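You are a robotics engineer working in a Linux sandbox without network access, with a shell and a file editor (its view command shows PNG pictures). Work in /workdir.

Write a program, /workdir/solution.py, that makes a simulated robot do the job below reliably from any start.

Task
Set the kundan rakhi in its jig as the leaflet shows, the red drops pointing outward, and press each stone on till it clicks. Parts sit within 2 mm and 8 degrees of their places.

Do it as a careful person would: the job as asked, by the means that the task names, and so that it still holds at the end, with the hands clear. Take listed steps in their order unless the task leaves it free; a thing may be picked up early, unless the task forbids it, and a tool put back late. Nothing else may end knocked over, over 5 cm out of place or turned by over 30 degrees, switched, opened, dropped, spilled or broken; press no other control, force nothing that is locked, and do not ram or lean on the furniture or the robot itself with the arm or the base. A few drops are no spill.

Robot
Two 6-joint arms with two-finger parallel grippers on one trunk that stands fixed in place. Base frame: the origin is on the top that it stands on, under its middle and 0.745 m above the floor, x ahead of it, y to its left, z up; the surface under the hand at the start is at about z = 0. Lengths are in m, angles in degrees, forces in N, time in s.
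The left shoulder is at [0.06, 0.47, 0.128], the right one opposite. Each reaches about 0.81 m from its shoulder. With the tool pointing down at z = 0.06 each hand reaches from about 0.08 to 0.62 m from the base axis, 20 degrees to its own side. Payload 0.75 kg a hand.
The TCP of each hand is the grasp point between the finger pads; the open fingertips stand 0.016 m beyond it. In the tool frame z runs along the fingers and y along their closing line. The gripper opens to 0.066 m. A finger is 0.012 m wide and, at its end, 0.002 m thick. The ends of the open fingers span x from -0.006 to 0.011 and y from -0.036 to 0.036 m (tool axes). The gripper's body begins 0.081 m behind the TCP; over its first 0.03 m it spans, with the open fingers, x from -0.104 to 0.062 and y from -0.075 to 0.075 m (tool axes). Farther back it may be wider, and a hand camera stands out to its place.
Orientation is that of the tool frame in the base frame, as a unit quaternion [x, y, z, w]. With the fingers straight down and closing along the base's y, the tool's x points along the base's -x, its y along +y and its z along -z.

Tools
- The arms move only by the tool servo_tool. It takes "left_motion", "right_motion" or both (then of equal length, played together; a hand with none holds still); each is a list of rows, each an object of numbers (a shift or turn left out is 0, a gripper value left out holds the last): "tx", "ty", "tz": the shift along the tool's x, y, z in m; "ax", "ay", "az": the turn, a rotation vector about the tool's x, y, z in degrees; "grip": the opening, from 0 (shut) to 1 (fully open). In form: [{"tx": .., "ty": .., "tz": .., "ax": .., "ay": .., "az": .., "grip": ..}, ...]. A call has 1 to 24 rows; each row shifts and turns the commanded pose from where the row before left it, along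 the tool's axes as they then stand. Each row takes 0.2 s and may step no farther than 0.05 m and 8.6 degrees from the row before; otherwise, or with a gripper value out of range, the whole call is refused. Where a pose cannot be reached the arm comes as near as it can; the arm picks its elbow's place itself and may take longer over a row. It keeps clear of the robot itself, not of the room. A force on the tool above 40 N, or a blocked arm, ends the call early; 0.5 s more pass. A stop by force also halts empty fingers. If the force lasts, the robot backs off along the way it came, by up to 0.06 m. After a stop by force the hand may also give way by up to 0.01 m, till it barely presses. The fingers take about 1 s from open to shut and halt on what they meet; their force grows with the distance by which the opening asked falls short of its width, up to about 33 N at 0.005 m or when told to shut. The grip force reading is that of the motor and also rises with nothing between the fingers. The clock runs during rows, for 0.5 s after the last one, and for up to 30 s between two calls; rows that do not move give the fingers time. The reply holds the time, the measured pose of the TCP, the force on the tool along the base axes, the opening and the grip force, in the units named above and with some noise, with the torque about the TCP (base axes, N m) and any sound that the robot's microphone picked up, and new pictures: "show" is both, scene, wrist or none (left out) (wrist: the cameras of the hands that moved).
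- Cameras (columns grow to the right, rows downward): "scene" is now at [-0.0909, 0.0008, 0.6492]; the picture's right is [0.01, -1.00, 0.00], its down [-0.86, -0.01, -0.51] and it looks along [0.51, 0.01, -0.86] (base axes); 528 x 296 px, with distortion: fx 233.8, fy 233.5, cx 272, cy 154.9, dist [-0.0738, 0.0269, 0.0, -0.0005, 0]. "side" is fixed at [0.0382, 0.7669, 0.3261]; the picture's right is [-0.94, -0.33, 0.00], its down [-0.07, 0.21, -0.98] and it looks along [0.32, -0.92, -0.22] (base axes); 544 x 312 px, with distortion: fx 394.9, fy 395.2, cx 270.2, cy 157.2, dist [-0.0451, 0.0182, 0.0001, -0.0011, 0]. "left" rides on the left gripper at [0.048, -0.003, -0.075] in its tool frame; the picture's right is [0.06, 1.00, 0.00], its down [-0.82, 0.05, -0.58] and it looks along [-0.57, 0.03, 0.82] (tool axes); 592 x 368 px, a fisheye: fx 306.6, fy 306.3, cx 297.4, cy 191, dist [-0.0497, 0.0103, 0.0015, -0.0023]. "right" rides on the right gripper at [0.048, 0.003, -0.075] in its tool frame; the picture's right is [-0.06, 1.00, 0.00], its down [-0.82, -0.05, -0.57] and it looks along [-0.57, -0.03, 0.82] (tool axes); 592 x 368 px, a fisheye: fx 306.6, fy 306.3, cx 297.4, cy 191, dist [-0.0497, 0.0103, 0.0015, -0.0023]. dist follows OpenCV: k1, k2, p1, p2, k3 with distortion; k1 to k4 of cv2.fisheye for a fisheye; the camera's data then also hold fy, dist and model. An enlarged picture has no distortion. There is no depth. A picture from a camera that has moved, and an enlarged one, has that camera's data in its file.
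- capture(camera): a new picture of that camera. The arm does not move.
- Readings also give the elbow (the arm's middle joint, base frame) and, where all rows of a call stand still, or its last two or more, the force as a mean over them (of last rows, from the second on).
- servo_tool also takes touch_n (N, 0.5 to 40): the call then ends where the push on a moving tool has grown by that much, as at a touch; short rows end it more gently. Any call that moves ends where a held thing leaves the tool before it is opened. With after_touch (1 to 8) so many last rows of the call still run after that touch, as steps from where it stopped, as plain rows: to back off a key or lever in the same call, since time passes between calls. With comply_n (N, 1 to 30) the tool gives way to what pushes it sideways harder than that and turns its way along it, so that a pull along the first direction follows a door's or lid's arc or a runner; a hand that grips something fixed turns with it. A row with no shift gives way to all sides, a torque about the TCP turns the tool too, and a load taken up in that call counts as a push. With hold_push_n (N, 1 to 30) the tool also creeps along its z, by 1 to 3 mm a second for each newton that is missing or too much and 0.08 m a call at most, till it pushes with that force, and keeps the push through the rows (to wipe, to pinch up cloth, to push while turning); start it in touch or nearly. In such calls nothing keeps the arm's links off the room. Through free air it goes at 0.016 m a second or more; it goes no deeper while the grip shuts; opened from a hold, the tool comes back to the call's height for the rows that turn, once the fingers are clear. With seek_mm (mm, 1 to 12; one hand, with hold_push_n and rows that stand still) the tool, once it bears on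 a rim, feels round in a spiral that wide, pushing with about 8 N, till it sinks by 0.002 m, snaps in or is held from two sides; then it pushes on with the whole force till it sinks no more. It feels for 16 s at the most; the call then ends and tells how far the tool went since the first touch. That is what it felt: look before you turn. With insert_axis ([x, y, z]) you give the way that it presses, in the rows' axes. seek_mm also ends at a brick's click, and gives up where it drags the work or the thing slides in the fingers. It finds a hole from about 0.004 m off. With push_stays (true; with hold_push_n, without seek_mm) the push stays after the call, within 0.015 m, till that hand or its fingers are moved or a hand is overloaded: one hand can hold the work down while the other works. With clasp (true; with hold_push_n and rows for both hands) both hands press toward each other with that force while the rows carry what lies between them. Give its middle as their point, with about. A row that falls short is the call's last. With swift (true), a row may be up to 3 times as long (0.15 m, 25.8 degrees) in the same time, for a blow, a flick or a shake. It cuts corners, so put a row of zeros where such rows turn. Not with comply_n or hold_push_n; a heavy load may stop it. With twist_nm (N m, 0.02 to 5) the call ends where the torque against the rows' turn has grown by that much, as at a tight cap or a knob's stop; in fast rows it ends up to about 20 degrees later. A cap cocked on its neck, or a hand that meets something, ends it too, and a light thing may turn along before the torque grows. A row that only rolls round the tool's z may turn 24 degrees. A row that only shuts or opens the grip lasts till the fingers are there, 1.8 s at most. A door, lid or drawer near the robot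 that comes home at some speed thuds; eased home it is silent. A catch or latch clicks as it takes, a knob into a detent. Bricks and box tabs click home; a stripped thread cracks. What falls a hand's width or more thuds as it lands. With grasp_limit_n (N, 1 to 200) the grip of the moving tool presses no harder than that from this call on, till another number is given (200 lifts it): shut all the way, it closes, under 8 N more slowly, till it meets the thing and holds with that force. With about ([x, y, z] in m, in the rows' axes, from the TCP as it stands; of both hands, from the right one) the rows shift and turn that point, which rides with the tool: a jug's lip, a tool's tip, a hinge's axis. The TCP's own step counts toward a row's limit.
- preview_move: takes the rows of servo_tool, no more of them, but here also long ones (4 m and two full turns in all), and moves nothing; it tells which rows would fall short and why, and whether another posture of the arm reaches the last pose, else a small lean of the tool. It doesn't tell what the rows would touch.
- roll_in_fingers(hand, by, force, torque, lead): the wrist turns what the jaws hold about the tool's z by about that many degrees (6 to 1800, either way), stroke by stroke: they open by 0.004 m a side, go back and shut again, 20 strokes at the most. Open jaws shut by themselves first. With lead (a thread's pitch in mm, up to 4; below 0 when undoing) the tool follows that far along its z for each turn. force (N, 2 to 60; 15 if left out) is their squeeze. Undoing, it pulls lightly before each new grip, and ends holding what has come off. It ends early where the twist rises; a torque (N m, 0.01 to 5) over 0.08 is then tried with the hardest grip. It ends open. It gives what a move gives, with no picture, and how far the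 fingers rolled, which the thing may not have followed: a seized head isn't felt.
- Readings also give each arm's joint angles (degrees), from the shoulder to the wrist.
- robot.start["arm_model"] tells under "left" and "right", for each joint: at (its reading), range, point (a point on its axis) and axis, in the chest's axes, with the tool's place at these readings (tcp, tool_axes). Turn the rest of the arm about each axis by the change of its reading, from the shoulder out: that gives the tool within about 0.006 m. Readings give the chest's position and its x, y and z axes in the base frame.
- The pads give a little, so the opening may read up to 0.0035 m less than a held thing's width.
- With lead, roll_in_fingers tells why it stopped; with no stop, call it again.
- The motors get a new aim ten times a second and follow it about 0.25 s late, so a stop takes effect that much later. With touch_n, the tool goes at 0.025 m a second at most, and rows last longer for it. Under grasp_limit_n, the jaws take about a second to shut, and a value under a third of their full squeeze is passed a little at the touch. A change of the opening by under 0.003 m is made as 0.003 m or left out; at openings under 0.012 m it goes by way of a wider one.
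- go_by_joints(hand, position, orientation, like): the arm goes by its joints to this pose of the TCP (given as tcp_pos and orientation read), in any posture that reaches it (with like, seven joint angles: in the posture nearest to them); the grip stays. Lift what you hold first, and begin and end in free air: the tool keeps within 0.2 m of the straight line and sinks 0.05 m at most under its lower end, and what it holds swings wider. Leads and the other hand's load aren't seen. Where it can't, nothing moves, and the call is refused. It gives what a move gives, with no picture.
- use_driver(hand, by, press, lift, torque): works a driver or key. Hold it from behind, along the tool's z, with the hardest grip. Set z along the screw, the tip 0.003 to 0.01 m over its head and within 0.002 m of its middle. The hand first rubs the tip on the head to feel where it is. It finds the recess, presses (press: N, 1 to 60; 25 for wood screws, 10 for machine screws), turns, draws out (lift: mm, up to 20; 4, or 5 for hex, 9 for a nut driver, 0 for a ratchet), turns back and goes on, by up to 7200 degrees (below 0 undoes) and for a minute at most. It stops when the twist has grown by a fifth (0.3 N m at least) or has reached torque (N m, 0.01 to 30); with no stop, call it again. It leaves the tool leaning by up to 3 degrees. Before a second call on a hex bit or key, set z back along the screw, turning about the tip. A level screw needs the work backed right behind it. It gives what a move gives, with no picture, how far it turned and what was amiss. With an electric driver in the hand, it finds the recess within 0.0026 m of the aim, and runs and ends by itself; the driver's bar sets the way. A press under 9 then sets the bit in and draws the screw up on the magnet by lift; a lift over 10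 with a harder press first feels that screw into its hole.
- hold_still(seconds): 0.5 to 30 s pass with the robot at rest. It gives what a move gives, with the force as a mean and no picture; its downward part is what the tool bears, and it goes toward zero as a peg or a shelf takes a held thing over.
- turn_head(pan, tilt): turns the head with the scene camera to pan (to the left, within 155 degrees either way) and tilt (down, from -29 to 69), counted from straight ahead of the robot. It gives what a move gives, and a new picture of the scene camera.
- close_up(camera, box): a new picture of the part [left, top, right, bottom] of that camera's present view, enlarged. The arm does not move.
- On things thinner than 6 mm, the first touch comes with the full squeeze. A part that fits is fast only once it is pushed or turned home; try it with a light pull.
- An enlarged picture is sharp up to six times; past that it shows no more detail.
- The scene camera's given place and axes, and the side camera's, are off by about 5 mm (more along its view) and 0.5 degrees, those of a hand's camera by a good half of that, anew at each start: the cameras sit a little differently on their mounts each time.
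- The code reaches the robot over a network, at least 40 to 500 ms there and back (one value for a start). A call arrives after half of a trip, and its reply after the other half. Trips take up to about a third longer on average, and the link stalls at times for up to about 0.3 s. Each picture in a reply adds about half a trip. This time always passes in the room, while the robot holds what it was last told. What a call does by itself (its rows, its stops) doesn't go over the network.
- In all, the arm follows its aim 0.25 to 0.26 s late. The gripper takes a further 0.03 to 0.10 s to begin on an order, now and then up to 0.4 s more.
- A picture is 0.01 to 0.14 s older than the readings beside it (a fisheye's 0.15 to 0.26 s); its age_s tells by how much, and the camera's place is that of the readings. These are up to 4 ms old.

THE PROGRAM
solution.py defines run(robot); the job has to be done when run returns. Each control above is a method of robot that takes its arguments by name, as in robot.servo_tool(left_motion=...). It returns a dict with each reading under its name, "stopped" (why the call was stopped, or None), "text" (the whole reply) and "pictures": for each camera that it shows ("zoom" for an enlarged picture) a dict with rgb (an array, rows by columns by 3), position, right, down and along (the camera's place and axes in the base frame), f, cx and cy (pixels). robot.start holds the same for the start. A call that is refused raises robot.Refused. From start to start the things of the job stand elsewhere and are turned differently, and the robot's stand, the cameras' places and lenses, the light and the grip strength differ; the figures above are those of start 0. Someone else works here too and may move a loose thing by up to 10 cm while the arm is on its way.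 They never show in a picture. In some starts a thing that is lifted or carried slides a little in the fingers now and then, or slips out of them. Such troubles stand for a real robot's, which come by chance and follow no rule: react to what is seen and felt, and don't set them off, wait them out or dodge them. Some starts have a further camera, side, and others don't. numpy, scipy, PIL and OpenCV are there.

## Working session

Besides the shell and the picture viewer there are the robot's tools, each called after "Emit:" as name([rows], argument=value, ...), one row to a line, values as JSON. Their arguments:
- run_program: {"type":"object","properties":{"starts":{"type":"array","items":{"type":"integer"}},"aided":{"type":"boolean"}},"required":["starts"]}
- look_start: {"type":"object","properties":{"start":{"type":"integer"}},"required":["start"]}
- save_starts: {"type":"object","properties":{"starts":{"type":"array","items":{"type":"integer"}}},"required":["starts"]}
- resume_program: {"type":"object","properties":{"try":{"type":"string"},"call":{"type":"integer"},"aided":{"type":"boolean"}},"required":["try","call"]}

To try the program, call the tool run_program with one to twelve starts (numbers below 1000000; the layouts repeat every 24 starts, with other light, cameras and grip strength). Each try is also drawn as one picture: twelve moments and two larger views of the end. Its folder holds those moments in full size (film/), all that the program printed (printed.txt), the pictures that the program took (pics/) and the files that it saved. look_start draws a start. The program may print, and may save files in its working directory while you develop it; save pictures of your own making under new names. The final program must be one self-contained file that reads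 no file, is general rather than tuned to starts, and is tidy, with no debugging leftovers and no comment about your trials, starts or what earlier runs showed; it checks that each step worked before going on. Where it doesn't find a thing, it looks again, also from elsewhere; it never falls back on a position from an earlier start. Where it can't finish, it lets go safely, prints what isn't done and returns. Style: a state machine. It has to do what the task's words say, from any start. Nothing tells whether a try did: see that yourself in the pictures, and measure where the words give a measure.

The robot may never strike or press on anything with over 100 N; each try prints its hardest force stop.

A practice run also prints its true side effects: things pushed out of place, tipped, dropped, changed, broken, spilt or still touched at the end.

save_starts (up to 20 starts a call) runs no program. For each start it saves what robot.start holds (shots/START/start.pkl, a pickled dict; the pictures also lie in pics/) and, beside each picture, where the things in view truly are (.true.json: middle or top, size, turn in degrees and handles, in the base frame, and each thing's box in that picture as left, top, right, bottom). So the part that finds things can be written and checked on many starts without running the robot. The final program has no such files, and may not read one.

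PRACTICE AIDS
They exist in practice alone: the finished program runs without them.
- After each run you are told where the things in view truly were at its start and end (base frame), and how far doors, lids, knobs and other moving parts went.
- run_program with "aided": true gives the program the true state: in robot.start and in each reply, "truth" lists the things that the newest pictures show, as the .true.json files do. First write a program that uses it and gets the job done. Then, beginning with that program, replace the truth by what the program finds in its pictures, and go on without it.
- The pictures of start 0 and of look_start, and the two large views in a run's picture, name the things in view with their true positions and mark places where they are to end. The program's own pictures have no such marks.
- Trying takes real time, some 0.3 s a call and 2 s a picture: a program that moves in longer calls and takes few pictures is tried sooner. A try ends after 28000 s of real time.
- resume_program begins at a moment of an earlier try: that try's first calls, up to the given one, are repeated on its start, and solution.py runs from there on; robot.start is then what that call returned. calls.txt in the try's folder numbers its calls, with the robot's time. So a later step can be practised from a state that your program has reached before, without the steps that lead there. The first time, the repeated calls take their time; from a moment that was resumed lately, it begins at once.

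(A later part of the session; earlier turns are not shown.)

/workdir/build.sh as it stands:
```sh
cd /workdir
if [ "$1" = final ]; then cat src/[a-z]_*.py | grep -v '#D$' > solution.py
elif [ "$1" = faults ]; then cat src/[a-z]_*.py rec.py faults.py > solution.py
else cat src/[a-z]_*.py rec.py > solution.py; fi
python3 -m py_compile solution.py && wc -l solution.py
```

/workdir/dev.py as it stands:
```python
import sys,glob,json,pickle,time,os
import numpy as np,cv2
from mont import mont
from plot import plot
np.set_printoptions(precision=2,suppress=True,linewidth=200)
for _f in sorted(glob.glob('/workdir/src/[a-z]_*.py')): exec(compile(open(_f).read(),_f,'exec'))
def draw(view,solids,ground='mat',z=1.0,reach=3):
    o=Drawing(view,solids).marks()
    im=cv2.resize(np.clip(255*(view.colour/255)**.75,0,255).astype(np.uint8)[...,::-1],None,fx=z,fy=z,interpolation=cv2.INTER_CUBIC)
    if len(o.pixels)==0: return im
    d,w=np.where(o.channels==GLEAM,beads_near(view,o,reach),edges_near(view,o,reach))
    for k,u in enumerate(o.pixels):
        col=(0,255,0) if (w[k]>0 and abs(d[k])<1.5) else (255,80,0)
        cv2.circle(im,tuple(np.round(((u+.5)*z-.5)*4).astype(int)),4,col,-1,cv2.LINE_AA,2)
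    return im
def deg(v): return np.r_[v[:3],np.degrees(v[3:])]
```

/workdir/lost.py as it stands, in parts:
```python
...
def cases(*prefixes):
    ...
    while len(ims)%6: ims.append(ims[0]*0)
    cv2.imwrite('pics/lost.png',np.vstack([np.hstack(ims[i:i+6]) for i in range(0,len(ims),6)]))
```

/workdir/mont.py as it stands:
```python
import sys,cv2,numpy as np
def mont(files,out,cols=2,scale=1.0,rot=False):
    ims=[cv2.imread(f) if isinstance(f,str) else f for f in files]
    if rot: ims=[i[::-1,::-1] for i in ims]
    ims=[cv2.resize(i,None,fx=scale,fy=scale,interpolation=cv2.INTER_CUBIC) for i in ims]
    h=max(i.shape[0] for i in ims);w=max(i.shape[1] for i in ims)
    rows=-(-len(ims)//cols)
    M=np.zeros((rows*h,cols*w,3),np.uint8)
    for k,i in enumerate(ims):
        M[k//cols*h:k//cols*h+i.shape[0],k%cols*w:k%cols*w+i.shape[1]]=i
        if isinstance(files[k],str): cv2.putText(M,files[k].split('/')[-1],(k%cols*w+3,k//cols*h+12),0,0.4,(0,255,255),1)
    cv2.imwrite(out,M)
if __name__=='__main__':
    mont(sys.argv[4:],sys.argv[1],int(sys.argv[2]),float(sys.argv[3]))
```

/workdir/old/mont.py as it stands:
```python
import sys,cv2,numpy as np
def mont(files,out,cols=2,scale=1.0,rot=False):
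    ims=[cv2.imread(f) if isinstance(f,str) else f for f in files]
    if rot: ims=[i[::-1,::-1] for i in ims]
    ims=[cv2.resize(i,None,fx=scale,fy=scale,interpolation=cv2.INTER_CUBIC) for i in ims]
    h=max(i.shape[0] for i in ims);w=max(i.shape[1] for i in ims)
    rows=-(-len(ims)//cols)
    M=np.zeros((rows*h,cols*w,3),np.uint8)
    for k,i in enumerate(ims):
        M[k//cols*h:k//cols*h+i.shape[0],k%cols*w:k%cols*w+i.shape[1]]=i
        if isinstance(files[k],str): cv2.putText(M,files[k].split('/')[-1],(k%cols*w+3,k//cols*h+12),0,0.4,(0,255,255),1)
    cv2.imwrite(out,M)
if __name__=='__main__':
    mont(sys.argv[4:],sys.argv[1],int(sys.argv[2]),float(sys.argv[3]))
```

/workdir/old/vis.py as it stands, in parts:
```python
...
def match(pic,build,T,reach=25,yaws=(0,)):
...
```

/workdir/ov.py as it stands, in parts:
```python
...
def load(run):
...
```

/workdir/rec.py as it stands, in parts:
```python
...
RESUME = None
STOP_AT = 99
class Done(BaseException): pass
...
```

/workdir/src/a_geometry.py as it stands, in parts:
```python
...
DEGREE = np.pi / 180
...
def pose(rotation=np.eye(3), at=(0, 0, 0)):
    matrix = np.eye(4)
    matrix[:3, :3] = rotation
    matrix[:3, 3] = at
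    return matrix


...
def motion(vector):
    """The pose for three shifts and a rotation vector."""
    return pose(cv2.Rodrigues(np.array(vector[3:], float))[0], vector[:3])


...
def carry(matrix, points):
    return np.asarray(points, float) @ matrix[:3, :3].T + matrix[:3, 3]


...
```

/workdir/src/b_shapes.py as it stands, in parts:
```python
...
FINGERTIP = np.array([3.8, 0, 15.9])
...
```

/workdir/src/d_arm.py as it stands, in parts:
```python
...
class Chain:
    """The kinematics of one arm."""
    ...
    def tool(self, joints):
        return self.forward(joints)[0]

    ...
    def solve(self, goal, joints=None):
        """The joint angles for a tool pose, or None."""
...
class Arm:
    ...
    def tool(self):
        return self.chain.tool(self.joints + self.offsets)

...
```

View /workdir/pics/m.png

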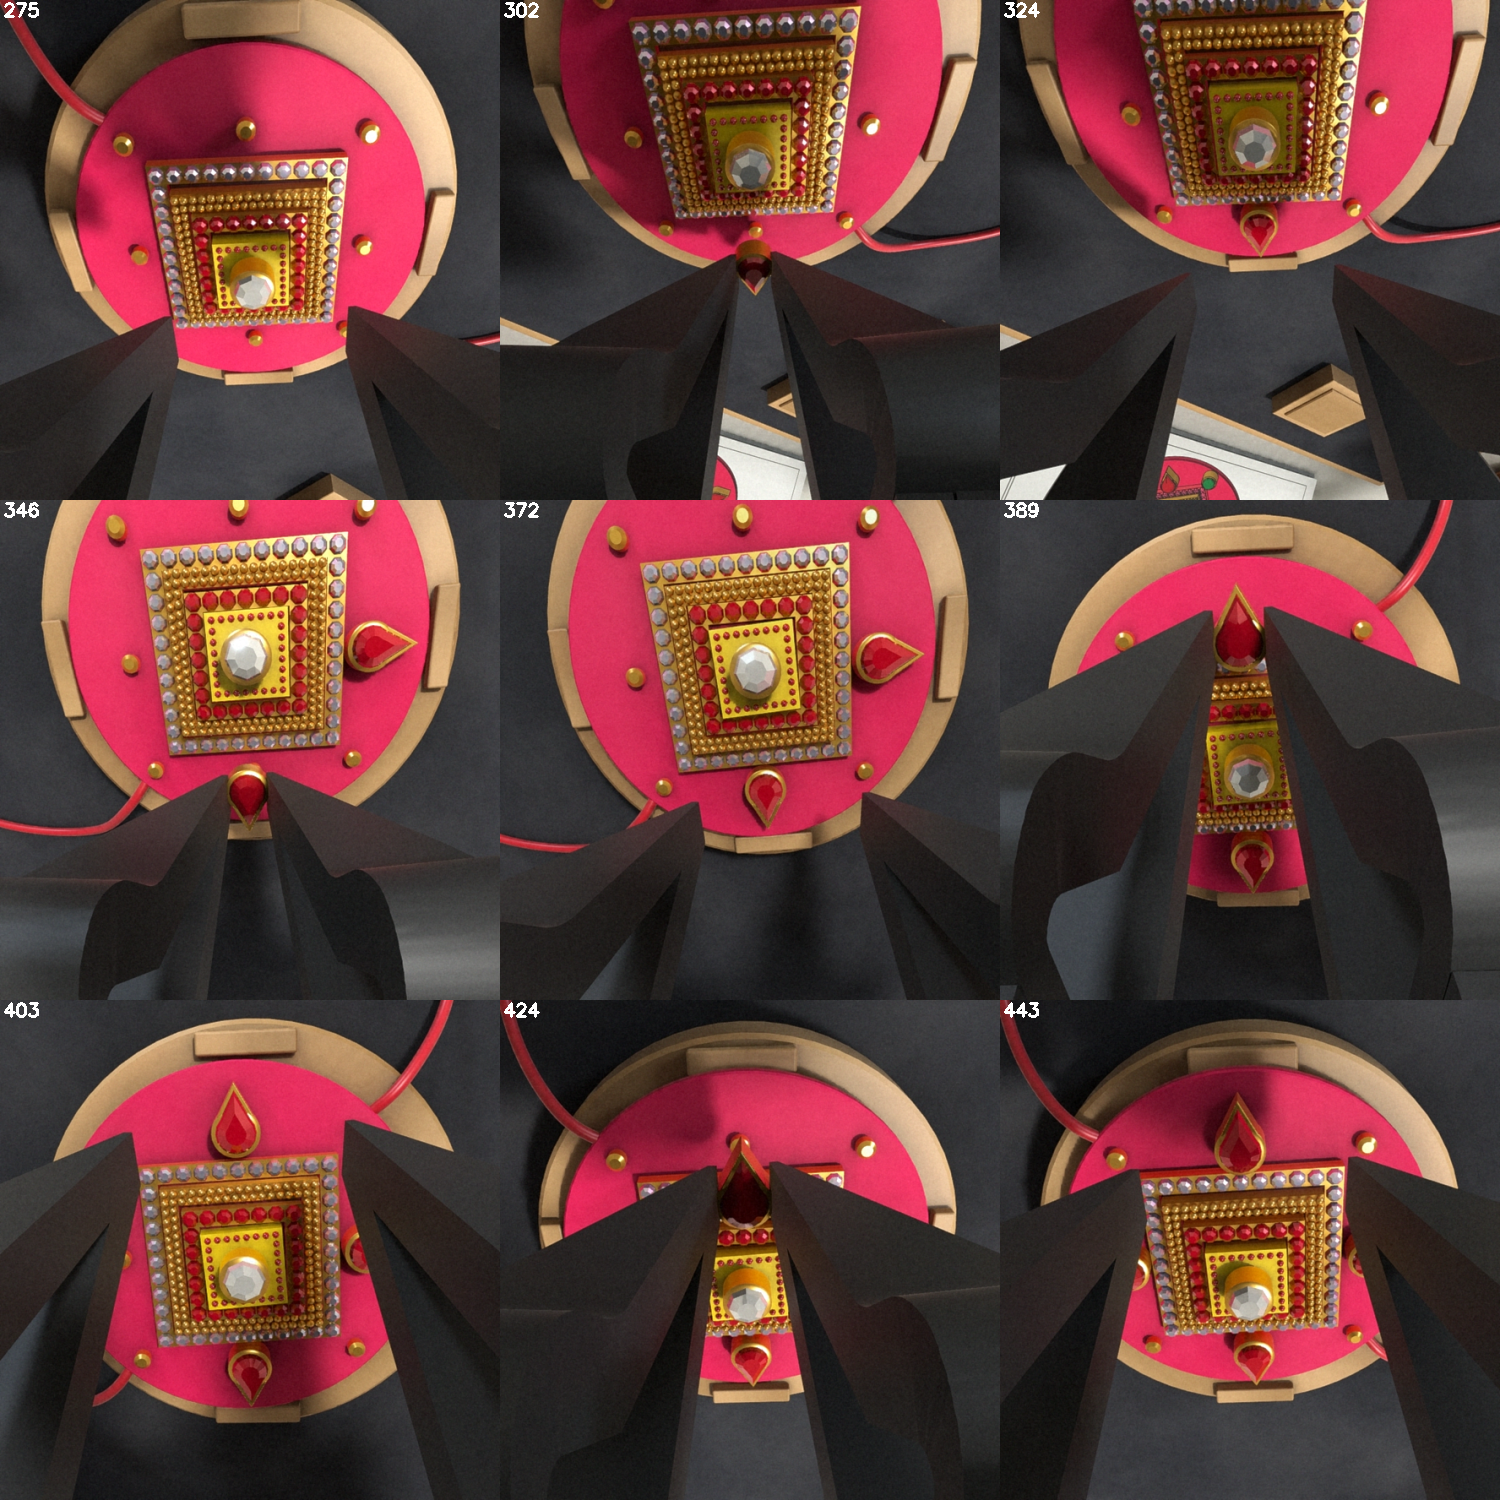

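```bash
cd /workdir && cat data/035_start470/346_zoom.json | head -c 600; echo; sed -i 's/^STOP_AT = 99/STOP_AT = 8/' rec.py && sh build.sh && python3 - <<'E'
import glob,re,numpy as np
np.set_printoptions(precision=1,suppress=True,linewidth=200)
rows=[]
for f in sorted(glob.glob('runs/03[012]*/notes.txt')):
    L=open(f).read().split('\n');last=None
    for l in L:
        if ' press ' in l: last=np.zeros(3);force=0;pf=0;nm=l
        m=re.search(r'push (\d+) \[(.*)\] (\S+)',l)
        if m: force=int(m[1]);last=np.fromstring(m[2],sep=' ');pf=float(m[3])
        m=re.search(r'eased \[(.*)\] (\S+)',l)
        if m:
            e=np.fromstring(m[1],sep=' ');rows.append((f[5:-10],nm,force,pf,last,e-last,float(m[2])))
print(len(rows))
d=np.array([r[5] for r in rows]);print('rise pct',np.percentile(d[:,2],[0,10,50,90,99,100]),'aside',np.percentile(np.hypot(*d[:,:2].T),[50,90,99,100]))
print('force cmd',np.bincount([r[2] for r in rows]));print('read',np.percentile([r[3] for r in rows],[0,10,50,90,100]),np.percentile([r[6] for r in rows],[0,10,50,90,100]))
for r in sorted(rows,key=lambda r:-r[5][2])[:25]: print(*r)
E
```

```text
{"position": [0.3044, 0.0618, 0.1404], "right": [0.7721, 0.634, -0.0448], "down": [0.5921, -0.6918, 0.4133], "along": [0.2312, -0.3456, -0.9095], "f": 496.3, "cx": 289.0, "cy": 420.5, "age_s": 0.229}
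1518 solution.py
189
rise pct [-0.5 -0.   0.1  0.5  2.7  3.4] aside [0.1 0.8 2.  2.7]
force cmd [ 0 15  0  0 66  0  0 93  0  0 15]
read [ 0.6  7.5 12.4 15.9 20.4] [-3.5 -1.9  1.5  4.5  8.7]
030_start243 [292 370s] press 6 red drop stone 7 14.0 [ 0.5 -0.5 -1.4] [0.1 2.3 3.4] -0.9
030_start230 [314 444s] press 7 red drop stone 4 10.3 [ 0.6 -0.6 -2.1] [-0.6 -0.5  2.9] -2.9
032_start204 [201 306s] press 4 white stone 4 12.3 [-0.6 -0.5 -1.6] [-0.4 -0.3  2.7] -2.5
030_start243 [334 421s] press 7 red drop stone 7 14.1 [ 0.6 -0.1 -1.8] [ 2.4 -1.3  2.5] -2.2
032_start314 [432 549s] press 10 green stone 7 15.3 [-0.4 -1.3 -1.4] [ 0.3 -0.5  2.5] -1.9
032_start405 [432 515s] press 9 green stone 7 13.9 [-0.3  0.1 -1.1] [-0.8 -1.   1.9] -1.1
032_start314 [274 358s] press 6 red drop stone 7 13.7 [-0.3  0.1 -2.1] [-0.8 -0.9  1.5] -1.9
030_start217 [350 504s] press 7 red drop stone 7 12.6 [ 0.4 -0.8 -3.2] [-0.2 -1.1  1.3] 0.8
030_start191 [362 527s] press 8 red drop stone 10 14.8 [-0.1 -0.4 -2.5] [ 0.  -0.   1.2] -1.3
032_start165 [360 439s] press 7 red drop stone 4 9.0 [ 0.2  0.1 -1.5] [ 0.2 -1.   1.2] 1.8
032_start204 [551 728s] press 12 green stone 10 14.7 [-0.5 -0.5 -1.9] [ 1.2 -1.6  1.2] -2.3
032_start204 [237 347s] press 5 red drop stone 7 14.3 [-0.9 -0.8 -1.6] [ 0.7 -0.3  1. ] 0.0
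030_start230 [243 353s] press 5 red drop stone 7 10.9 [-0.7 -0.8 -1.6] [-0.3  0.1  0.9] -1.6
030_start230 [443 615s] press 10 green stone 7 10.7 [-0.2 -2.1 -3.6] [-0.6 -0.2  0.7] -0.8
030_start243 [568 677s] press 11 green stone 4 4.8 [-0.1  0.2 -1.8] [-0.1 -0.   0.6] -3.5
030_start230 [537 726s] press 12 green stone 1 0.6 [ 0.  -0.3 -1.2] [ 0.  -0.9  0.6] -1.7
030_start126 [492 758s] press 8 red drop stone 7 13.1 [-0.1 -0.6 -1.7] [-0.1 -0.1  0.6] 2.1
032_start165 [245 322s] press 4 white stone 10 20.4 [-0.1  0.1 -1.7] [-0.6 -0.9  0.6] 2.2
030_start243 [480 591s] press 10 green stone 7 14.1 [ 0.1 -1.3 -2.2] [0.3 1.1 0.6] 0.8
030_start113 [194 235s] press 4 white stone 7 10.7 [-0.9 -0.1 -1.9] [ 0.3 -0.3  0.5] -1.9
030_start152 [476 538s] press 12 green stone 7 14.1 [-0.  -0.5 -1.4] [-0.2 -0.6  0.5] -3.0
030_start178 [354 477s] press 7 red drop stone 7 13.5 [-0.3 -0.4 -1.6] [-0.2 -0.3  0.5] -2.3
032_start379 [344 462s] press 7 red drop stone 10 17.3 [ 0.5 -1.4 -3.8] [-0.2 -0.4  0.5] -0.9
030_start152 [373 426s] press 9 green stone 7 11.6 [-0.5 -0.2 -1.6] [-0.1 -0.2  0.5] 0.4
030_start191 [493 690s] press 12 green stone 7 11.2 [ 0.1 -0.5 -1.7] [-0.6 -0.7  0.5] 0.6
```

Emit:
run_program(starts=[470])

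```text
start 470: the program ran to its end; ended at 588 s after 356 calls; force stops 0; side effects: none; picture: runs/036_start470/film.png
truly, at the start (base frame, m): crystal border middle [0.385, 0.195, 0.023], turned -90.0 degrees; ball chain border middle [0.303, 0.27, 0.023], turned -90.0 degrees; ruby border middle [0.385, 0.27, 0.023], turned -90.0 degrees; centre tile middle [0.315, 0.197, 0.022], turned -90.0 degrees; drop stone middle [0.408, -0.045, 0.024], turned 0.0 degrees; drop stone middle [0.408, -0.125, 0.024], turned 0.0 degrees; drop stone middle [0.364, -0.085, 0.024], turned 0.0 degrees; drop stone middle [0.32, -0.165, 0.024], turned 0.0 degrees; round stone middle [0.405, -0.085, 0.024], turned -90.0 degrees; round stone middle [0.361, -0.165, 0.024], turned -90.0 degrees; round stone middle [0.317, -0.045, 0.024], turned -90.0 degrees; round stone middle [0.317, -0.125, 0.024], turned -90.0 degrees; round stone middle [0.361, -0.125, 0.024], turned -90.0 degrees; rakhi tie middle [0.258, -0.037, 0.014]; rakhi backing middle [0.298, 0.065, 0.034], turned -90.0 degrees; rakhi tie middle [0.255, 0.169, 0.014]
truly, at the end (base frame, m): crystal border middle [0.298, 0.064, 0.03], turned -137.0 degrees; ball chain border middle [0.298, 0.065, 0.033], turned -137.0 degrees; ruby border middle [0.298, 0.065, 0.036], turned -138.0 degrees; centre tile middle [0.298, 0.065, 0.038], turned -48.0 degrees; drop stone middle [0.408, -0.045, 0.024], turned 0.0 degrees; drop stone middle [0.321, 0.085, 0.031], turned 45.0 degrees; drop stone middle [0.277, 0.087, 0.031], turned 133.0 degrees; drop stone middle [0.319, 0.041, 0.031], turned -48.0 degrees; round stone middle [0.405, -0.085, 0.024], turned -90.0 degrees; round stone middle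 [0.361, -0.165, 0.024], turned -90.0 degrees; round stone middle [0.317, -0.045, 0.024], turned -90.0 degrees; round stone middle [0.317, -0.125, 0.024], turned -90.0 degrees; round stone middle [0.298, 0.064, 0.044], turned -92.0 degrees; rakhi backing middle [0.298, 0.064, 0.034], turned -92.0 degrees; rakhi board middle [0.323, 0.065, 0.014], turned -90.0 degrees; rakhi tie middle [0.256, 0.168, 0.014]
```

```bash
cd /workdir && cat ov.py | head -40; cat > t19.py <<'E'
from ov import *
import re
def show(run,c0):
    log=pickle.load(open(f'runs/{run}/log.pkl','rb'));st=log[0][2]
    notes=open(f'runs/{run}/notes.txt').read().split('\n')
    end=[int(re.match(r'\[(\d+)',l)[1]) for l in notes if 'eased' in l and int(re.match(r'\[(\d+)',l)[1])>c0][0]
    side=list(log[end][1])[0].split('_')[0]
    ch=Chain(st['arm_model'][side],np.array(st['chest position']))
    def J(r):
        read=pose(Rotation.from_quat(r[side+'_orientation']).as_matrix(),np.array(r[side+'_tcp_pos'])*1000)
        return ch.solve(read,np.array(r[side+'_joint angles'])[ch.used]*DEGREE)
    aim=ch.tool(J(st))
    for i,(n,kw,r,_) in enumerate(log[:end+3]):
        if n!='servo_tool' or side+'_motion' not in kw: continue
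        for row in kw[side+'_motion']:
            aim=aim@motion([row.get(k,0)*s for k,s in zip(('tx','ty','tz','ax','ay','az'),[1000]*3+[DEGREE]*3)])
        if r['stopped']: aim=ch.tool(J(r))
        if i>=c0:
            j=J(r);a=ch.solve(aim,j)
            if i<=c0+1: j0=j
            print(i,'aim',np.degrees(a-j0),'j',np.degrees(j-j0),'lag',np.degrees(a-j),'tip',carry(ch.tool(j),FINGERTIP)-carry(ch.tool(j0),FINGERTIP),r[side+'_wrist_force'],r.get('heard') or '')
for run,c in [('030_start243',292),('030_start230',314),('032_start204',201),('032_start314',432),('032_start379',344)]:
    print(run);show(run,c)
E
python3 t19.py
```

```text
from dev import *
def load(run):
    log=pickle.load(open(f'runs/{run}/log.pkl','rb'));keep=pickle.load(open(f'runs/{run}/keep.pkl','rb'))
    files=sorted(glob.glob(f'data/{run}/*zoom*.png'))
    zc=[i for i,l in enumerate(log) if 'zoom' in l[2].get('pictures',{})]
    assert len(files)==len(zc),(len(files),len(zc))
    fm=dict(zip(zc,files))
    def view(call,camera=None):
        p=dict(log[call][2]['pictures']['zoom']);p['rgb']=cv2.imread(fm[call])[...,::-1].copy()
        v=View(p)
        if camera is not None: v.camera=camera
        for k in keep:
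            if k['call']==call: v.distance=np.linalg.norm(k['guess'][:3,3]-k['camera'][:3,3]);break
        return v
    return log,keep,view
030_start243
293 aim [-0.2  -1.73  1.24 -0.02 -0.86 -0.39] j [0. 0. 0. 0. 0. 0.] lag [-0.2  -1.73  1.24 -0.02 -0.86 -0.39] tip [0. 0. 0.] [7.9, 13.9, -0.4] 
294 aim [-0.18 -1.84  1.81 -0.02 -1.32 -0.42] j [-0.   -0.12  0.83  0.01 -0.7  -0.08] lag [-0.18 -1.71  0.98 -0.03 -0.62 -0.34] tip [-0.3 -0.6 -3.1] [9.2, 17.2, -0.6] 
295 aim [-0.16 -1.81  2.09 -0.01 -1.62 -0.43] j [-0.   -0.12  0.84  0.01 -0.72 -0.08] lag [-0.16 -1.69  1.24 -0.02 -0.91 -0.35] tip [-0.3 -0.6 -3.2] [8.2, 13.2, -2.1] 
296 aim [-0.14 -1.78  2.35 -0.01 -1.92 -0.44] j [-0.01 -0.13  0.87  0.02 -0.84 -0.09] lag [-0.13 -1.65  1.48 -0.03 -1.07 -0.34] tip [-0.09 -0.27 -3.2 ] [3.9, 6.7, -1.0] 
297 aim [-0.12 -1.83  2.76 -0.01 -2.28 -0.45] j [ 0.02 -0.09  1.29 -0.07 -1.43 -0.1 ] lag [-0.14 -1.73  1.46  0.07 -0.84 -0.35] tip [ 0.15 -0.06 -5.8 ] [9.2, 16.0, 0.7] 
298 aim [-0.07  0.19  2.17 -0.15 -1.82 -0.44] j [-0.02 -0.24  1.7  -0.05 -1.93 -0.08] lag [-0.05  0.42  0.46 -0.1   0.11 -0.36] tip [ 0.59  0.11 -6.49] [7.2, 10.3, 9.9] 
299 aim [-0.07  0.69  2.46 -0.68 -1.77 -0.44] j [ 0.18 -0.21  1.58 -0.65 -1.67 -0.03] lag [-0.25  0.9   0.88 -0.02 -0.1  -0.4 ] tip [ 0.49 -0.53 -6.35] [-1.4, -2.2, 8.0] 
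300 aim [-0.07  1.18  2.76 -1.21 -1.72 -0.44] j [ 0.22  0.11  1.08 -0.8  -1.29  0.15] lag [-0.29  1.07  1.67 -0.41 -0.43 -0.59] tip [ 0.7  -0.49 -7.07] [0.8, -0.2, 14.0] snap
301 aim [-0.07 -0.32  1.87  0.03 -1.83 -0.44] j [ 0.18  0.58 -0.42 -0.46 -0.34  0.16] lag [-0.25 -0.9   2.29  0.48 -1.5  -0.6 ] tip [ 0.82  1.78 -3.74] [-7.8, -14.6, -0.9] 
302 aim [-0.07 -0.32  1.87  0.03 -1.83 -0.44] j [ 0.17  0.49 -0.67 -0.2  -0.2   0.04] lag [-0.23 -0.81  2.54  0.23 -1.64 -0.47] tip [ 0.49  2.75 -1.41] [4.0, 6.7, 2.1] 
303 aim [ 0.08 -1.47 -4.   -0.32  3.06  0.3 ] j [ 0.17  0.41 -6.52 -0.26  4.68  0.36] lag [-0.09 -1.88  2.52 -0.07 -1.62 -0.06] tip [ 2.82  6.89 30.23] [-4.3, -7.5, -3.3] 
030_start230
315 aim [-0.21 -1.76  0.83  0.42 -0.75 -0.28] j [0. 0. 0. 0. 0. 0.] lag [-0.21 -1.76  0.83  0.42 -0.75 -0.28] tip [0. 0. 0.] [9.9, 19.0, -0.1] 
316 aim [-0.22 -1.57  0.85  0.43 -0.95 -0.36] j [-0.12  0.04  0.    0.14 -0.2  -0.22] lag [-0.1  -1.61  0.85  0.29 -0.74 -0.13] tip [ 1.1   0.36 -0.17] [7.0, 13.6, -1.1] 
317 aim [-0.18 -1.56  1.21  0.45 -1.31 -0.43] j [-0.08 -0.05  0.33  0.05 -0.6  -0.11] lag [-0.1  -1.51  0.88  0.4  -0.71 -0.32] tip [ 1.15  0.59 -1.08] [9.1, 16.3, -0.2] 
318 aim [-0.15 -1.6   1.65  0.47 -1.7  -0.52] j [-0.04 -0.04  0.84  0.06 -0.96 -0.36] lag [-0.1  -1.56  0.81  0.41 -0.74 -0.16] tip [ 0.52  0.05 -3.89] [9.5, 16.9, -0.7] 
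319 aim [ 0.03  0.05  1.8  -0.15 -1.35 -0.43] j [-0.02 -0.08  1.06 -0.18 -1.1  -0.08] lag [ 0.05  0.13  0.74  0.03 -0.25 -0.35] tip [ 0.88 -0.58 -4.93] [-2.4, -5.8, 3.2] 
320 aim [ 0.03  0.56  2.11 -1.02 -1.25 -0.43] j [ 0.12 -0.27  1.58 -0.6  -1.67 -0.42] lag [-0.09  0.82  0.53 -0.42  0.42 -0.01] tip [ 1.08 -0.6  -6.18] [5.9, 9.9, 10.3] snap
321 aim [ 0.03 -0.46  1.5   0.14 -1.38 -0.43] j [ 0.12 -0.3   1.08 -0.53 -0.91 -0.36] lag [-0.09 -0.17  0.42  0.67 -0.47 -0.07] tip [ 0.42 -1.05 -3.27] [-6.2, -12.0, -2.9] 
322 aim [ 0.03 -0.46  1.5   0.14 -1.38 -0.43] j [ 0.11 -0.3   1.43 -0.07 -1.11 -0.26] lag [-0.08 -0.16  0.07  0.21 -0.27 -0.17] tip [-1.17 -0.92 -4.62] [-0.1, 1.3, 0.8] 
323 aim [ 0.18 -2.67 -1.43 -0.35  1.87  0.64] j [ 0.14 -0.51 -2.38 -0.51  2.84  0.84] lag [ 0.04 -2.16  0.95  0.16 -0.96 -0.2 ] tip [-0.44 -0.58 17.04] [1.4, 2.2, -3.8] 
032_start204
202 aim [-0.11 -1.82  0.85  0.22 -0.59 -0.2 ] j [0. 0. 0. 0. 0. 0.] lag [-0.11 -1.82  0.85  0.22 -0.59 -0.2 ] tip [0. 0. 0.] [8.4, 21.6, 0.1] 
203 aim [-0.1  -1.67  0.94  0.22 -0.82 -0.19] j [ 0.    0.12 -0.12 -0.    0.01  0.  ] lag [-0.11 -1.79  1.07  0.22 -0.83 -0.2 ] tip [ 0.1  0.3 -0.5] [8.4, 20.7, -0.2] 
204 aim [-0.11 -1.6   1.11  0.22 -1.06 -0.19] j [ 0.03  0.14 -0.08 -0.08 -0.14  0.04] lag [-0.14 -1.74  1.18  0.3  -0.91 -0.24] tip [ 0.23  0.61 -0.9 ] [8.4, 19.7, 1.1] 
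205 aim [-0.11 -1.61  1.36  0.22 -1.31 -0.19] j [ 0.03  0.13 -0.05 -0.08 -0.32  0.05] lag [-0.14 -1.74  1.41  0.3  -0.98 -0.24] tip [ 0.45  1.15 -0.91] [7.6, 17.5, 1.3] 
206 aim [-0.11 -1.74  1.84  0.22 -1.66 -0.2 ] j [ 0.04  0.11  0.23 -0.08 -0.58  0.05] lag [-0.15 -1.85  1.61  0.3  -1.07 -0.25] tip [ 0.35  1.05 -2.21] [8.6, 20.2, 1.5] 
207 aim [ 0.25  0.23  1.38  0.13 -1.08  0.11] j [ 0.16  0.14  0.26 -0.42 -0.49  0.12] lag [ 0.08  0.09  1.12  0.55 -0.59 -0.01] tip [ 0.12  0.57 -2.71] [-3.0, -9.9, 1.9] 
208 aim [ 0.25  0.73  1.68  0.35 -0.99  0.11] j [ 0.11  0.22  0.31 -0.18 -0.53  0.14] lag [ 0.14  0.51  1.37  0.53 -0.46 -0.03] tip [-0.26  0.58 -3.8 ] [3.3, 8.6, 12.3] snap
209 aim [ 0.25 -0.28  1.08  0.06 -1.1   0.11] j [ 0.14  0.21 -0.19 -0.18  0.14  0.16] lag [ 0.11 -0.48  1.26  0.24 -1.25 -0.05] tip [-0.68  0.24 -1.1 ] [-8.0, -16.8, -2.5] 
210 aim [ 0.25 -0.28  1.08  0.06 -1.1   0.11] j [ 0.08  0.22 -0.16 -0.09 -0.3   0.2 ] lag [ 0.17 -0.49  1.23  0.15 -0.8  -0.09] tip [ 0.14  1.56 -1.21] [-4.1, -8.7, -0.6] 
211 aim [ 0.29 -1.81 -3.42  0.22  2.95 -0.15] j [ 0.19 -0.02 -4.11 -0.16  3.48  0.01] lag [ 0.09 -1.78  0.69  0.38 -0.53 -0.16] tip [-0.08  3.25 21.98] [-0.4, -2.0, -4.6] 
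032_start314
433 aim [-0.06 -1.91  1.1   0.38 -0.74 -0.26] j [0. 0. 0. 0. 0. 0.] lag [-0.06 -1.91  1.1   0.38 -0.74 -0.26] tip [0. 0. 0.] [4.8, 12.1, -1.4] 
434 aim [-0.04 -1.81  1.27  0.39 -1.02 -0.27] j [ 0.02  0.02  0.1  -0.08 -0.34  0.01] lag [-0.06 -1.83  1.17  0.47 -0.68 -0.28] tip [ 0.45  0.64 -0.6 ] [8.4, 18.3, 0.0] 
435 aim [-0.   -1.86  1.75  0.39 -1.45 -0.29] j [-0.02  0.14  0.54  0.03 -0.69 -0.01] lag [ 0.01 -2.    1.21  0.37 -0.76 -0.27] tip [ 0.2  0.  -4.2] [8.4, 20.3, -0.3] 
436 aim [ 0.08  0.06  1.86  0.06 -1.08 -0.2 ] j [ 0.12 -0.23  1.39 -0.35 -1.42  0.14] lag [-0.04  0.29  0.47  0.4   0.35 -0.34] tip [ 0.01 -0.28 -4.9 ] [2.7, 4.7, 7.2] 
437 aim [ 0.08  0.59  2.19 -0.17 -0.85 -0.2 ] j [ 0.2  -0.23  1.36 -0.66 -1.16  0.23] lag [-0.12  0.83  0.83  0.49  0.31 -0.43] tip [-0.14 -1.17 -5.  ] [-0.2, -0.9, 7.5] 
438 aim [ 0.08  1.12  2.52 -0.41 -0.62 -0.2 ] j [ 0.2  -0.25  1.53 -0.66 -1.31  0.22] lag [-0.12  1.37  0.99  0.25  0.69 -0.42] tip [-0.24 -1.27 -5.7 ] [5.1, 12.4, 15.3] snap
439 aim [ 0.08 -0.45  1.55  0.14 -1.15 -0.2 ] j [ 0.04 -0.29  1.12 -0.32 -0.71  0.03] lag [ 0.04 -0.17  0.43  0.45 -0.44 -0.23] tip [ 0.07 -1.77 -3.2 ] [-6.3, -13.3, -1.9] 
440 aim [ 0.08 -0.45  1.55  0.14 -1.15 -0.2 ] j [ 0.03 -0.25  1.6  -0.29 -1.23 -0.04] lag [ 0.05 -0.21 -0.05  0.43  0.08 -0.16] tip [ 0.07 -1.97 -6.1 ] [3.3, 6.7, 1.0] 
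441 aim [ 0.13 -2.8  -0.89 -0.46  1.8   0.17] j [ 0.03 -1.38 -0.1  -0.75  1.35  0.33] lag [ 0.09 -1.43 -0.79  0.29  0.46 -0.17] tip [ 0.88 -3.25 14.  ] [3.3, 6.4, -3.3] 
032_start379
345 aim [ 0.04  0.37  0.21  0.42 -0.16 -0.13] j [0. 0. 0. 0. 0. 0.] lag [ 0.04  0.37  0.21  0.42 -0.16 -0.13] tip [0. 0. 0.] [-0.2, 0.2, 3.6] 
346 aim [-0.08  0.48  0.43  0.41 -0.5  -0.24] j [-0.08  0.17  0.1   0.12 -0.27 -0.11] lag [-0.    0.31  0.33  0.29 -0.23 -0.12] tip [ 0.27  0.01 -1.91] [-0.8, 1.5, 3.5] 
347 aim [-0.19  0.58  0.68  0.4  -0.85 -0.32] j [-0.05  0.29  0.25  0.11 -0.66 -0.06] lag [-0.14  0.29  0.42  0.29 -0.19 -0.26] tip [ 0.18  0.44 -3.61] [0.0, 1.2, 2.5] 
348 aim [-0.31  0.57  0.94  0.39 -1.11 -0.42] j [-0.    0.26  0.38 -0.01 -0.87 -0.05] lag [-0.31  0.32  0.55  0.41 -0.24 -0.37] tip [ 0.23  0.56 -3.9 ] [0.7, 0.5, 7.5] 
349 aim [ 0.11  0.71  0.99  0.02 -1.   -0.17] j [ 0.07  0.62  0.26 -0.54 -0.68  0.09] lag [ 0.04  0.08  0.73  0.56 -0.33 -0.26] tip [ 1.1  -0.49 -6.16] [-0.1, 0.9, 5.1] 
350 aim [ 0.11  1.1   1.25  0.14 -1.01 -0.17] j [-0.07  0.66  0.27 -0.16 -0.72 -0.2 ] lag [ 0.17  0.45  0.98  0.3  -0.3   0.03] tip [ 0.92 -0.46 -6.59] [1.3, 2.2, 11.1] 
351 aim [ 0.11  1.5   1.51  0.25 -1.02 -0.17] j [-0.08  0.58  0.38 -0.17 -0.63 -0.06] lag [ 0.19  0.92  1.13  0.43 -0.39 -0.1 ] tip [ 0.7  -1.29 -6.48] [0.5, 0.2, 11.8] 
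352 aim [ 0.11  1.9   1.77  0.37 -1.03 -0.17] j [-0.12  0.75  0.34 -0.05 -0.75 -0.15] lag [ 0.23  1.15  1.43  0.42 -0.28 -0.02] tip [ 0.77 -0.88 -7.69] [1.3, 1.2, 17.3] snap
353 aim [ 0.11  0.23  0.7  -0.02 -1.   -0.17] j [-0.06  0.76  0.23 -0.18 -0.44 -0.56] lag [ 0.17 -0.52  0.47  0.16 -0.56  0.39] tip [ 0.6  -1.32 -7.18] [-2.2, -1.1, -0.9] 
354 aim [ 0.11  0.23  0.7  -0.02 -1.   -0.17] j [-0.09  0.78  0.14 -0.56 -0.38  0.07] lag [ 0.2  -0.54  0.56  0.54 -0.62 -0.24] tip [ 2.06 -1.79 -6.85] [-2.1, -5.1, -1.8] 
355 aim [ 0.01 -2.08 -1.99 -0.43  2.82 -0.27] j [-0.12 -0.03 -2.89 -0.8   3.55 -0.27] lag [ 0.13 -2.04  0.9   0.38 -0.73 -0.  ] tip [ 5.14  1.16 14.58] [-0.3, 0.9, -5.2] 
```

```bash
cd /workdir && cat collect.py; cat dev.py; python3 - <<'E'
from lost import *
ims=[];offs=[]
for r in cases('033','034'):
    w=r['views'][0];offs.append((r['name'],int(np.linalg.norm((w['place']-r['true'])[:2])),r['t']['tilt']))
    if len(ims)<12 and len(offs)%3==0:
        v,_,_=r['get'](0);im=cv2.resize(v.colour[...,::-1].astype(np.uint8),(350,350),interpolation=cv2.INTER_AREA)
        cv2.putText(im,f"{r['name']} tilt {r['t']['tilt']} {v.size[0]}",(3,14),0,.5,(255,255,255),1);ims.append(im)
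print(offs)
cv2.imwrite('pics/lost.png',np.vstack([np.hstack(ims[i:i+4]) for i in range(0,12,4)]))
E
```

```text
def _collect():
    original = Job.bring
    def bring(job):
        arm, kind = job.arm, job.kind
        if not hasattr(job, 'seed'):
            job.seed = int(abs(sum(job.robot.start['left_tcp_pos'])) * 1e4 + job.robot.start['pictures']['left']['f'] * 100)
        first = [0, 0, 0, 4, 4, 4, 4, 4][job.seed % 8]
        if job.step < first: return original(job)
        rng = np.random.default_rng(job.seed + job.step)
        on_jig = job.step in (first, 6, 9)
        arm.go(shift(z=12) @ arm.tool)
        _, job.seat = best_seat(arm, kind, LEAFLET[job.step][1], inverse(job.held), job.backing)
        a, b = raised(arm.tool), raised(job.over_seat(kind.hover + 12))
        L = np.linalg.norm((b - a)[:2, 3])
        r = 1 - rng.uniform(3, 35 + kind.half) / L if on_jig else rng.uniform(5, 12 + 1.3 * kind.half) / L
        goal = shift(*(b - a)[:3, 3] * (r - 1)) @ b if on_jig else shift(*(b - a)[:3, 3] * r) @ a
        p = goal @ job.held
        goal = shift(*p[:3, 3]) @ turn(z=rng.uniform(-15, 15)) @ shift(*-p[:3, 3]) @ goal
        arm.go(a, goal)
        arm.grip(2 * kind.half + 4)
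        place = (arm.tool @ job.held)[:3, 3]; place[2] = job.backing[2, 3] - 5; job.held = None
        place[:2] += rng.uniform(-20, 20, 2)
        tool = min((raised(facing(arm, place, turn(z=yaw) @ DOWN @ turn(y=tilt), 150)) for yaw in range(0, 360, 30) for tilt in (0, -15, 15)), key=lambda t: max(strain(arm, t @ shift(-25, y), job.backing) for y in (-35, 35)) + (180 - lean(t)) / 10)
        rec = dict(step=job.step, backing=job.backing, on_jig=on_jig, views=[])
        for y, reach in ((-35, 50), (-35, 12), (35, 12)):
            if len(rec['views']) != 1: job.travel(raised(tool @ shift(-25, y)), FULL_OPENING)
            view = arm.look(place, 1.5 * kind.half + 3 + reach)
            truth = job.robot.log[-1][2].get('truth')
            rec['views'].append(dict(call=len(job.robot.log) - 1, camera=view.camera, tool=arm.tool, width=arm.width, place=place.copy(), truth=truth))
            things = truth if isinstance(truth, list) else truth.get('things', [])
            if reach == 50:
                try:
                    key = {'white stone': 'round stone', 'green stone': 'round stone', 'red drop stone': 'drop stone'}.get(kind.name, kind.name)
                    B = [t for l in job.robot.log for t in (l[2].get('truth') or []) if t['name'] == 'rakhi backing'][-1]
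                    c = [(np.array(t['centre']) - B['centre']) * 1000 + job.backing[:3, 3] + [0, 0, 4] for t in things if t['name'] == key]
                    place = min(c, key=lambda q: np.linalg.norm(q - place)); rec['true'] = place.copy()
                    print(kind.name, on_jig, place - job.backing[:3, 3])
                except Exception as e: print('truth', repr(e), str(truth)[:300])
        job.__dict__.setdefault('recs', []).append(rec); pickle.dump(job.recs, open('recs.pkl', 'wb'))
        job.begin(job.step + 1)
        if job.step >= (11 if first == 4 else 2): raise Done
        return job.choose
    Job.bring = bring
_collect()
import sys,glob,json,pickle,time,os
import numpy as np,cv2
from mont import mont
from plot import plot
np.set_printoptions(precision=2,suppress=True,linewidth=200)
for _f in sorted(glob.glob('/workdir/src/[a-z]_*.py')): exec(compile(open(_f).read(),_f,'exec'))
def draw(view,solids,ground='mat',z=1.0,reach=3):
    o=Drawing(view,solids).marks()
    im=cv2.resize(np.clip(255*(view.colour/255)**.75,0,255).astype(np.uint8)[...,::-1],None,fx=z,fy=z,interpolation=cv2.INTER_CUBIC)
    if len(o.pixels)==0: return im
    d,w=np.where(o.channels==GLEAM,beads_near(view,o,reach),edges_near(view,o,reach))
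    for k,u in enumerate(o.pixels):
        col=(0,255,0) if (w[k]>0 and abs(d[k])<1.5) else (255,80,0)
        cv2.circle(im,tuple(np.round(((u+.5)*z-.5)*4).astype(int)),4,col,-1,cv2.LINE_AA,2)
    return im
def deg(v): return np.r_[v[:3],np.degrees(v[3:])]
[('033_0:1', 24, 15), ('033_0:2', 24, 31), ('033_0:3', 28, 0), ('033_1:1', 25, 2), ('033_1:2', 21, 180), ('033_1:3', 11, 0), ('033_10:3', 8, 14), ('033_11:3', 35, 0), ('033_13:3', 40, 0), ('033_2:3', 9, 0), ('033_3:3', 27, 32), ('033_4:1', 29, 29), ('033_4:2', 20, 33), ('033_4:3', 78, 169), ('033_5:1', 35, 28), ('033_5:2', 10, 28), ('033_5:3', 18, 0), ('033_6:1', 19, 28), ('033_6:2', 13, 29), ('033_6:3', 14, 0), ('033_8:3', 17, 147), ('033_9:2', 13, 180), ('033_9:3', 48, 0), ('034_0:0', 14, 13), ('034_0:1', 33, 180), ('034_1:0', 11, 13), ('034_1:1', 68, 154), ('034_10:4', 12, 0), ('034_10:5', 19, 0), ('034_10:6', 39, 180), ('034_10:7', 61, 0), ('034_10:8', 53, 0), ('034_10:9', 8, 0), ('034_10:10', 65, 180), ('034_2:4', 10, 0), ('034_2:5', 5, 0), ('034_2:6', 28, 0), ('034_2:7', 19, 90), ('034_2:8', 12, 180), ('034_2:9', 15, 0), ('034_2:10', 11, 0), ('034_3:4', 112, 0), ('034_3:5', 18, 0), ('034_3:6', 21, 0), ('034_3:7', 18, 0), ('034_3:8', 10, 0), ('034_3:9', 19, 0), ('034_3:10', 7, 0), ('034_4:0', 11, 4), ('034_4:1', 23, 18), ('034_5:0', 16, 0), ('034_5:1', 7, 21)]
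```

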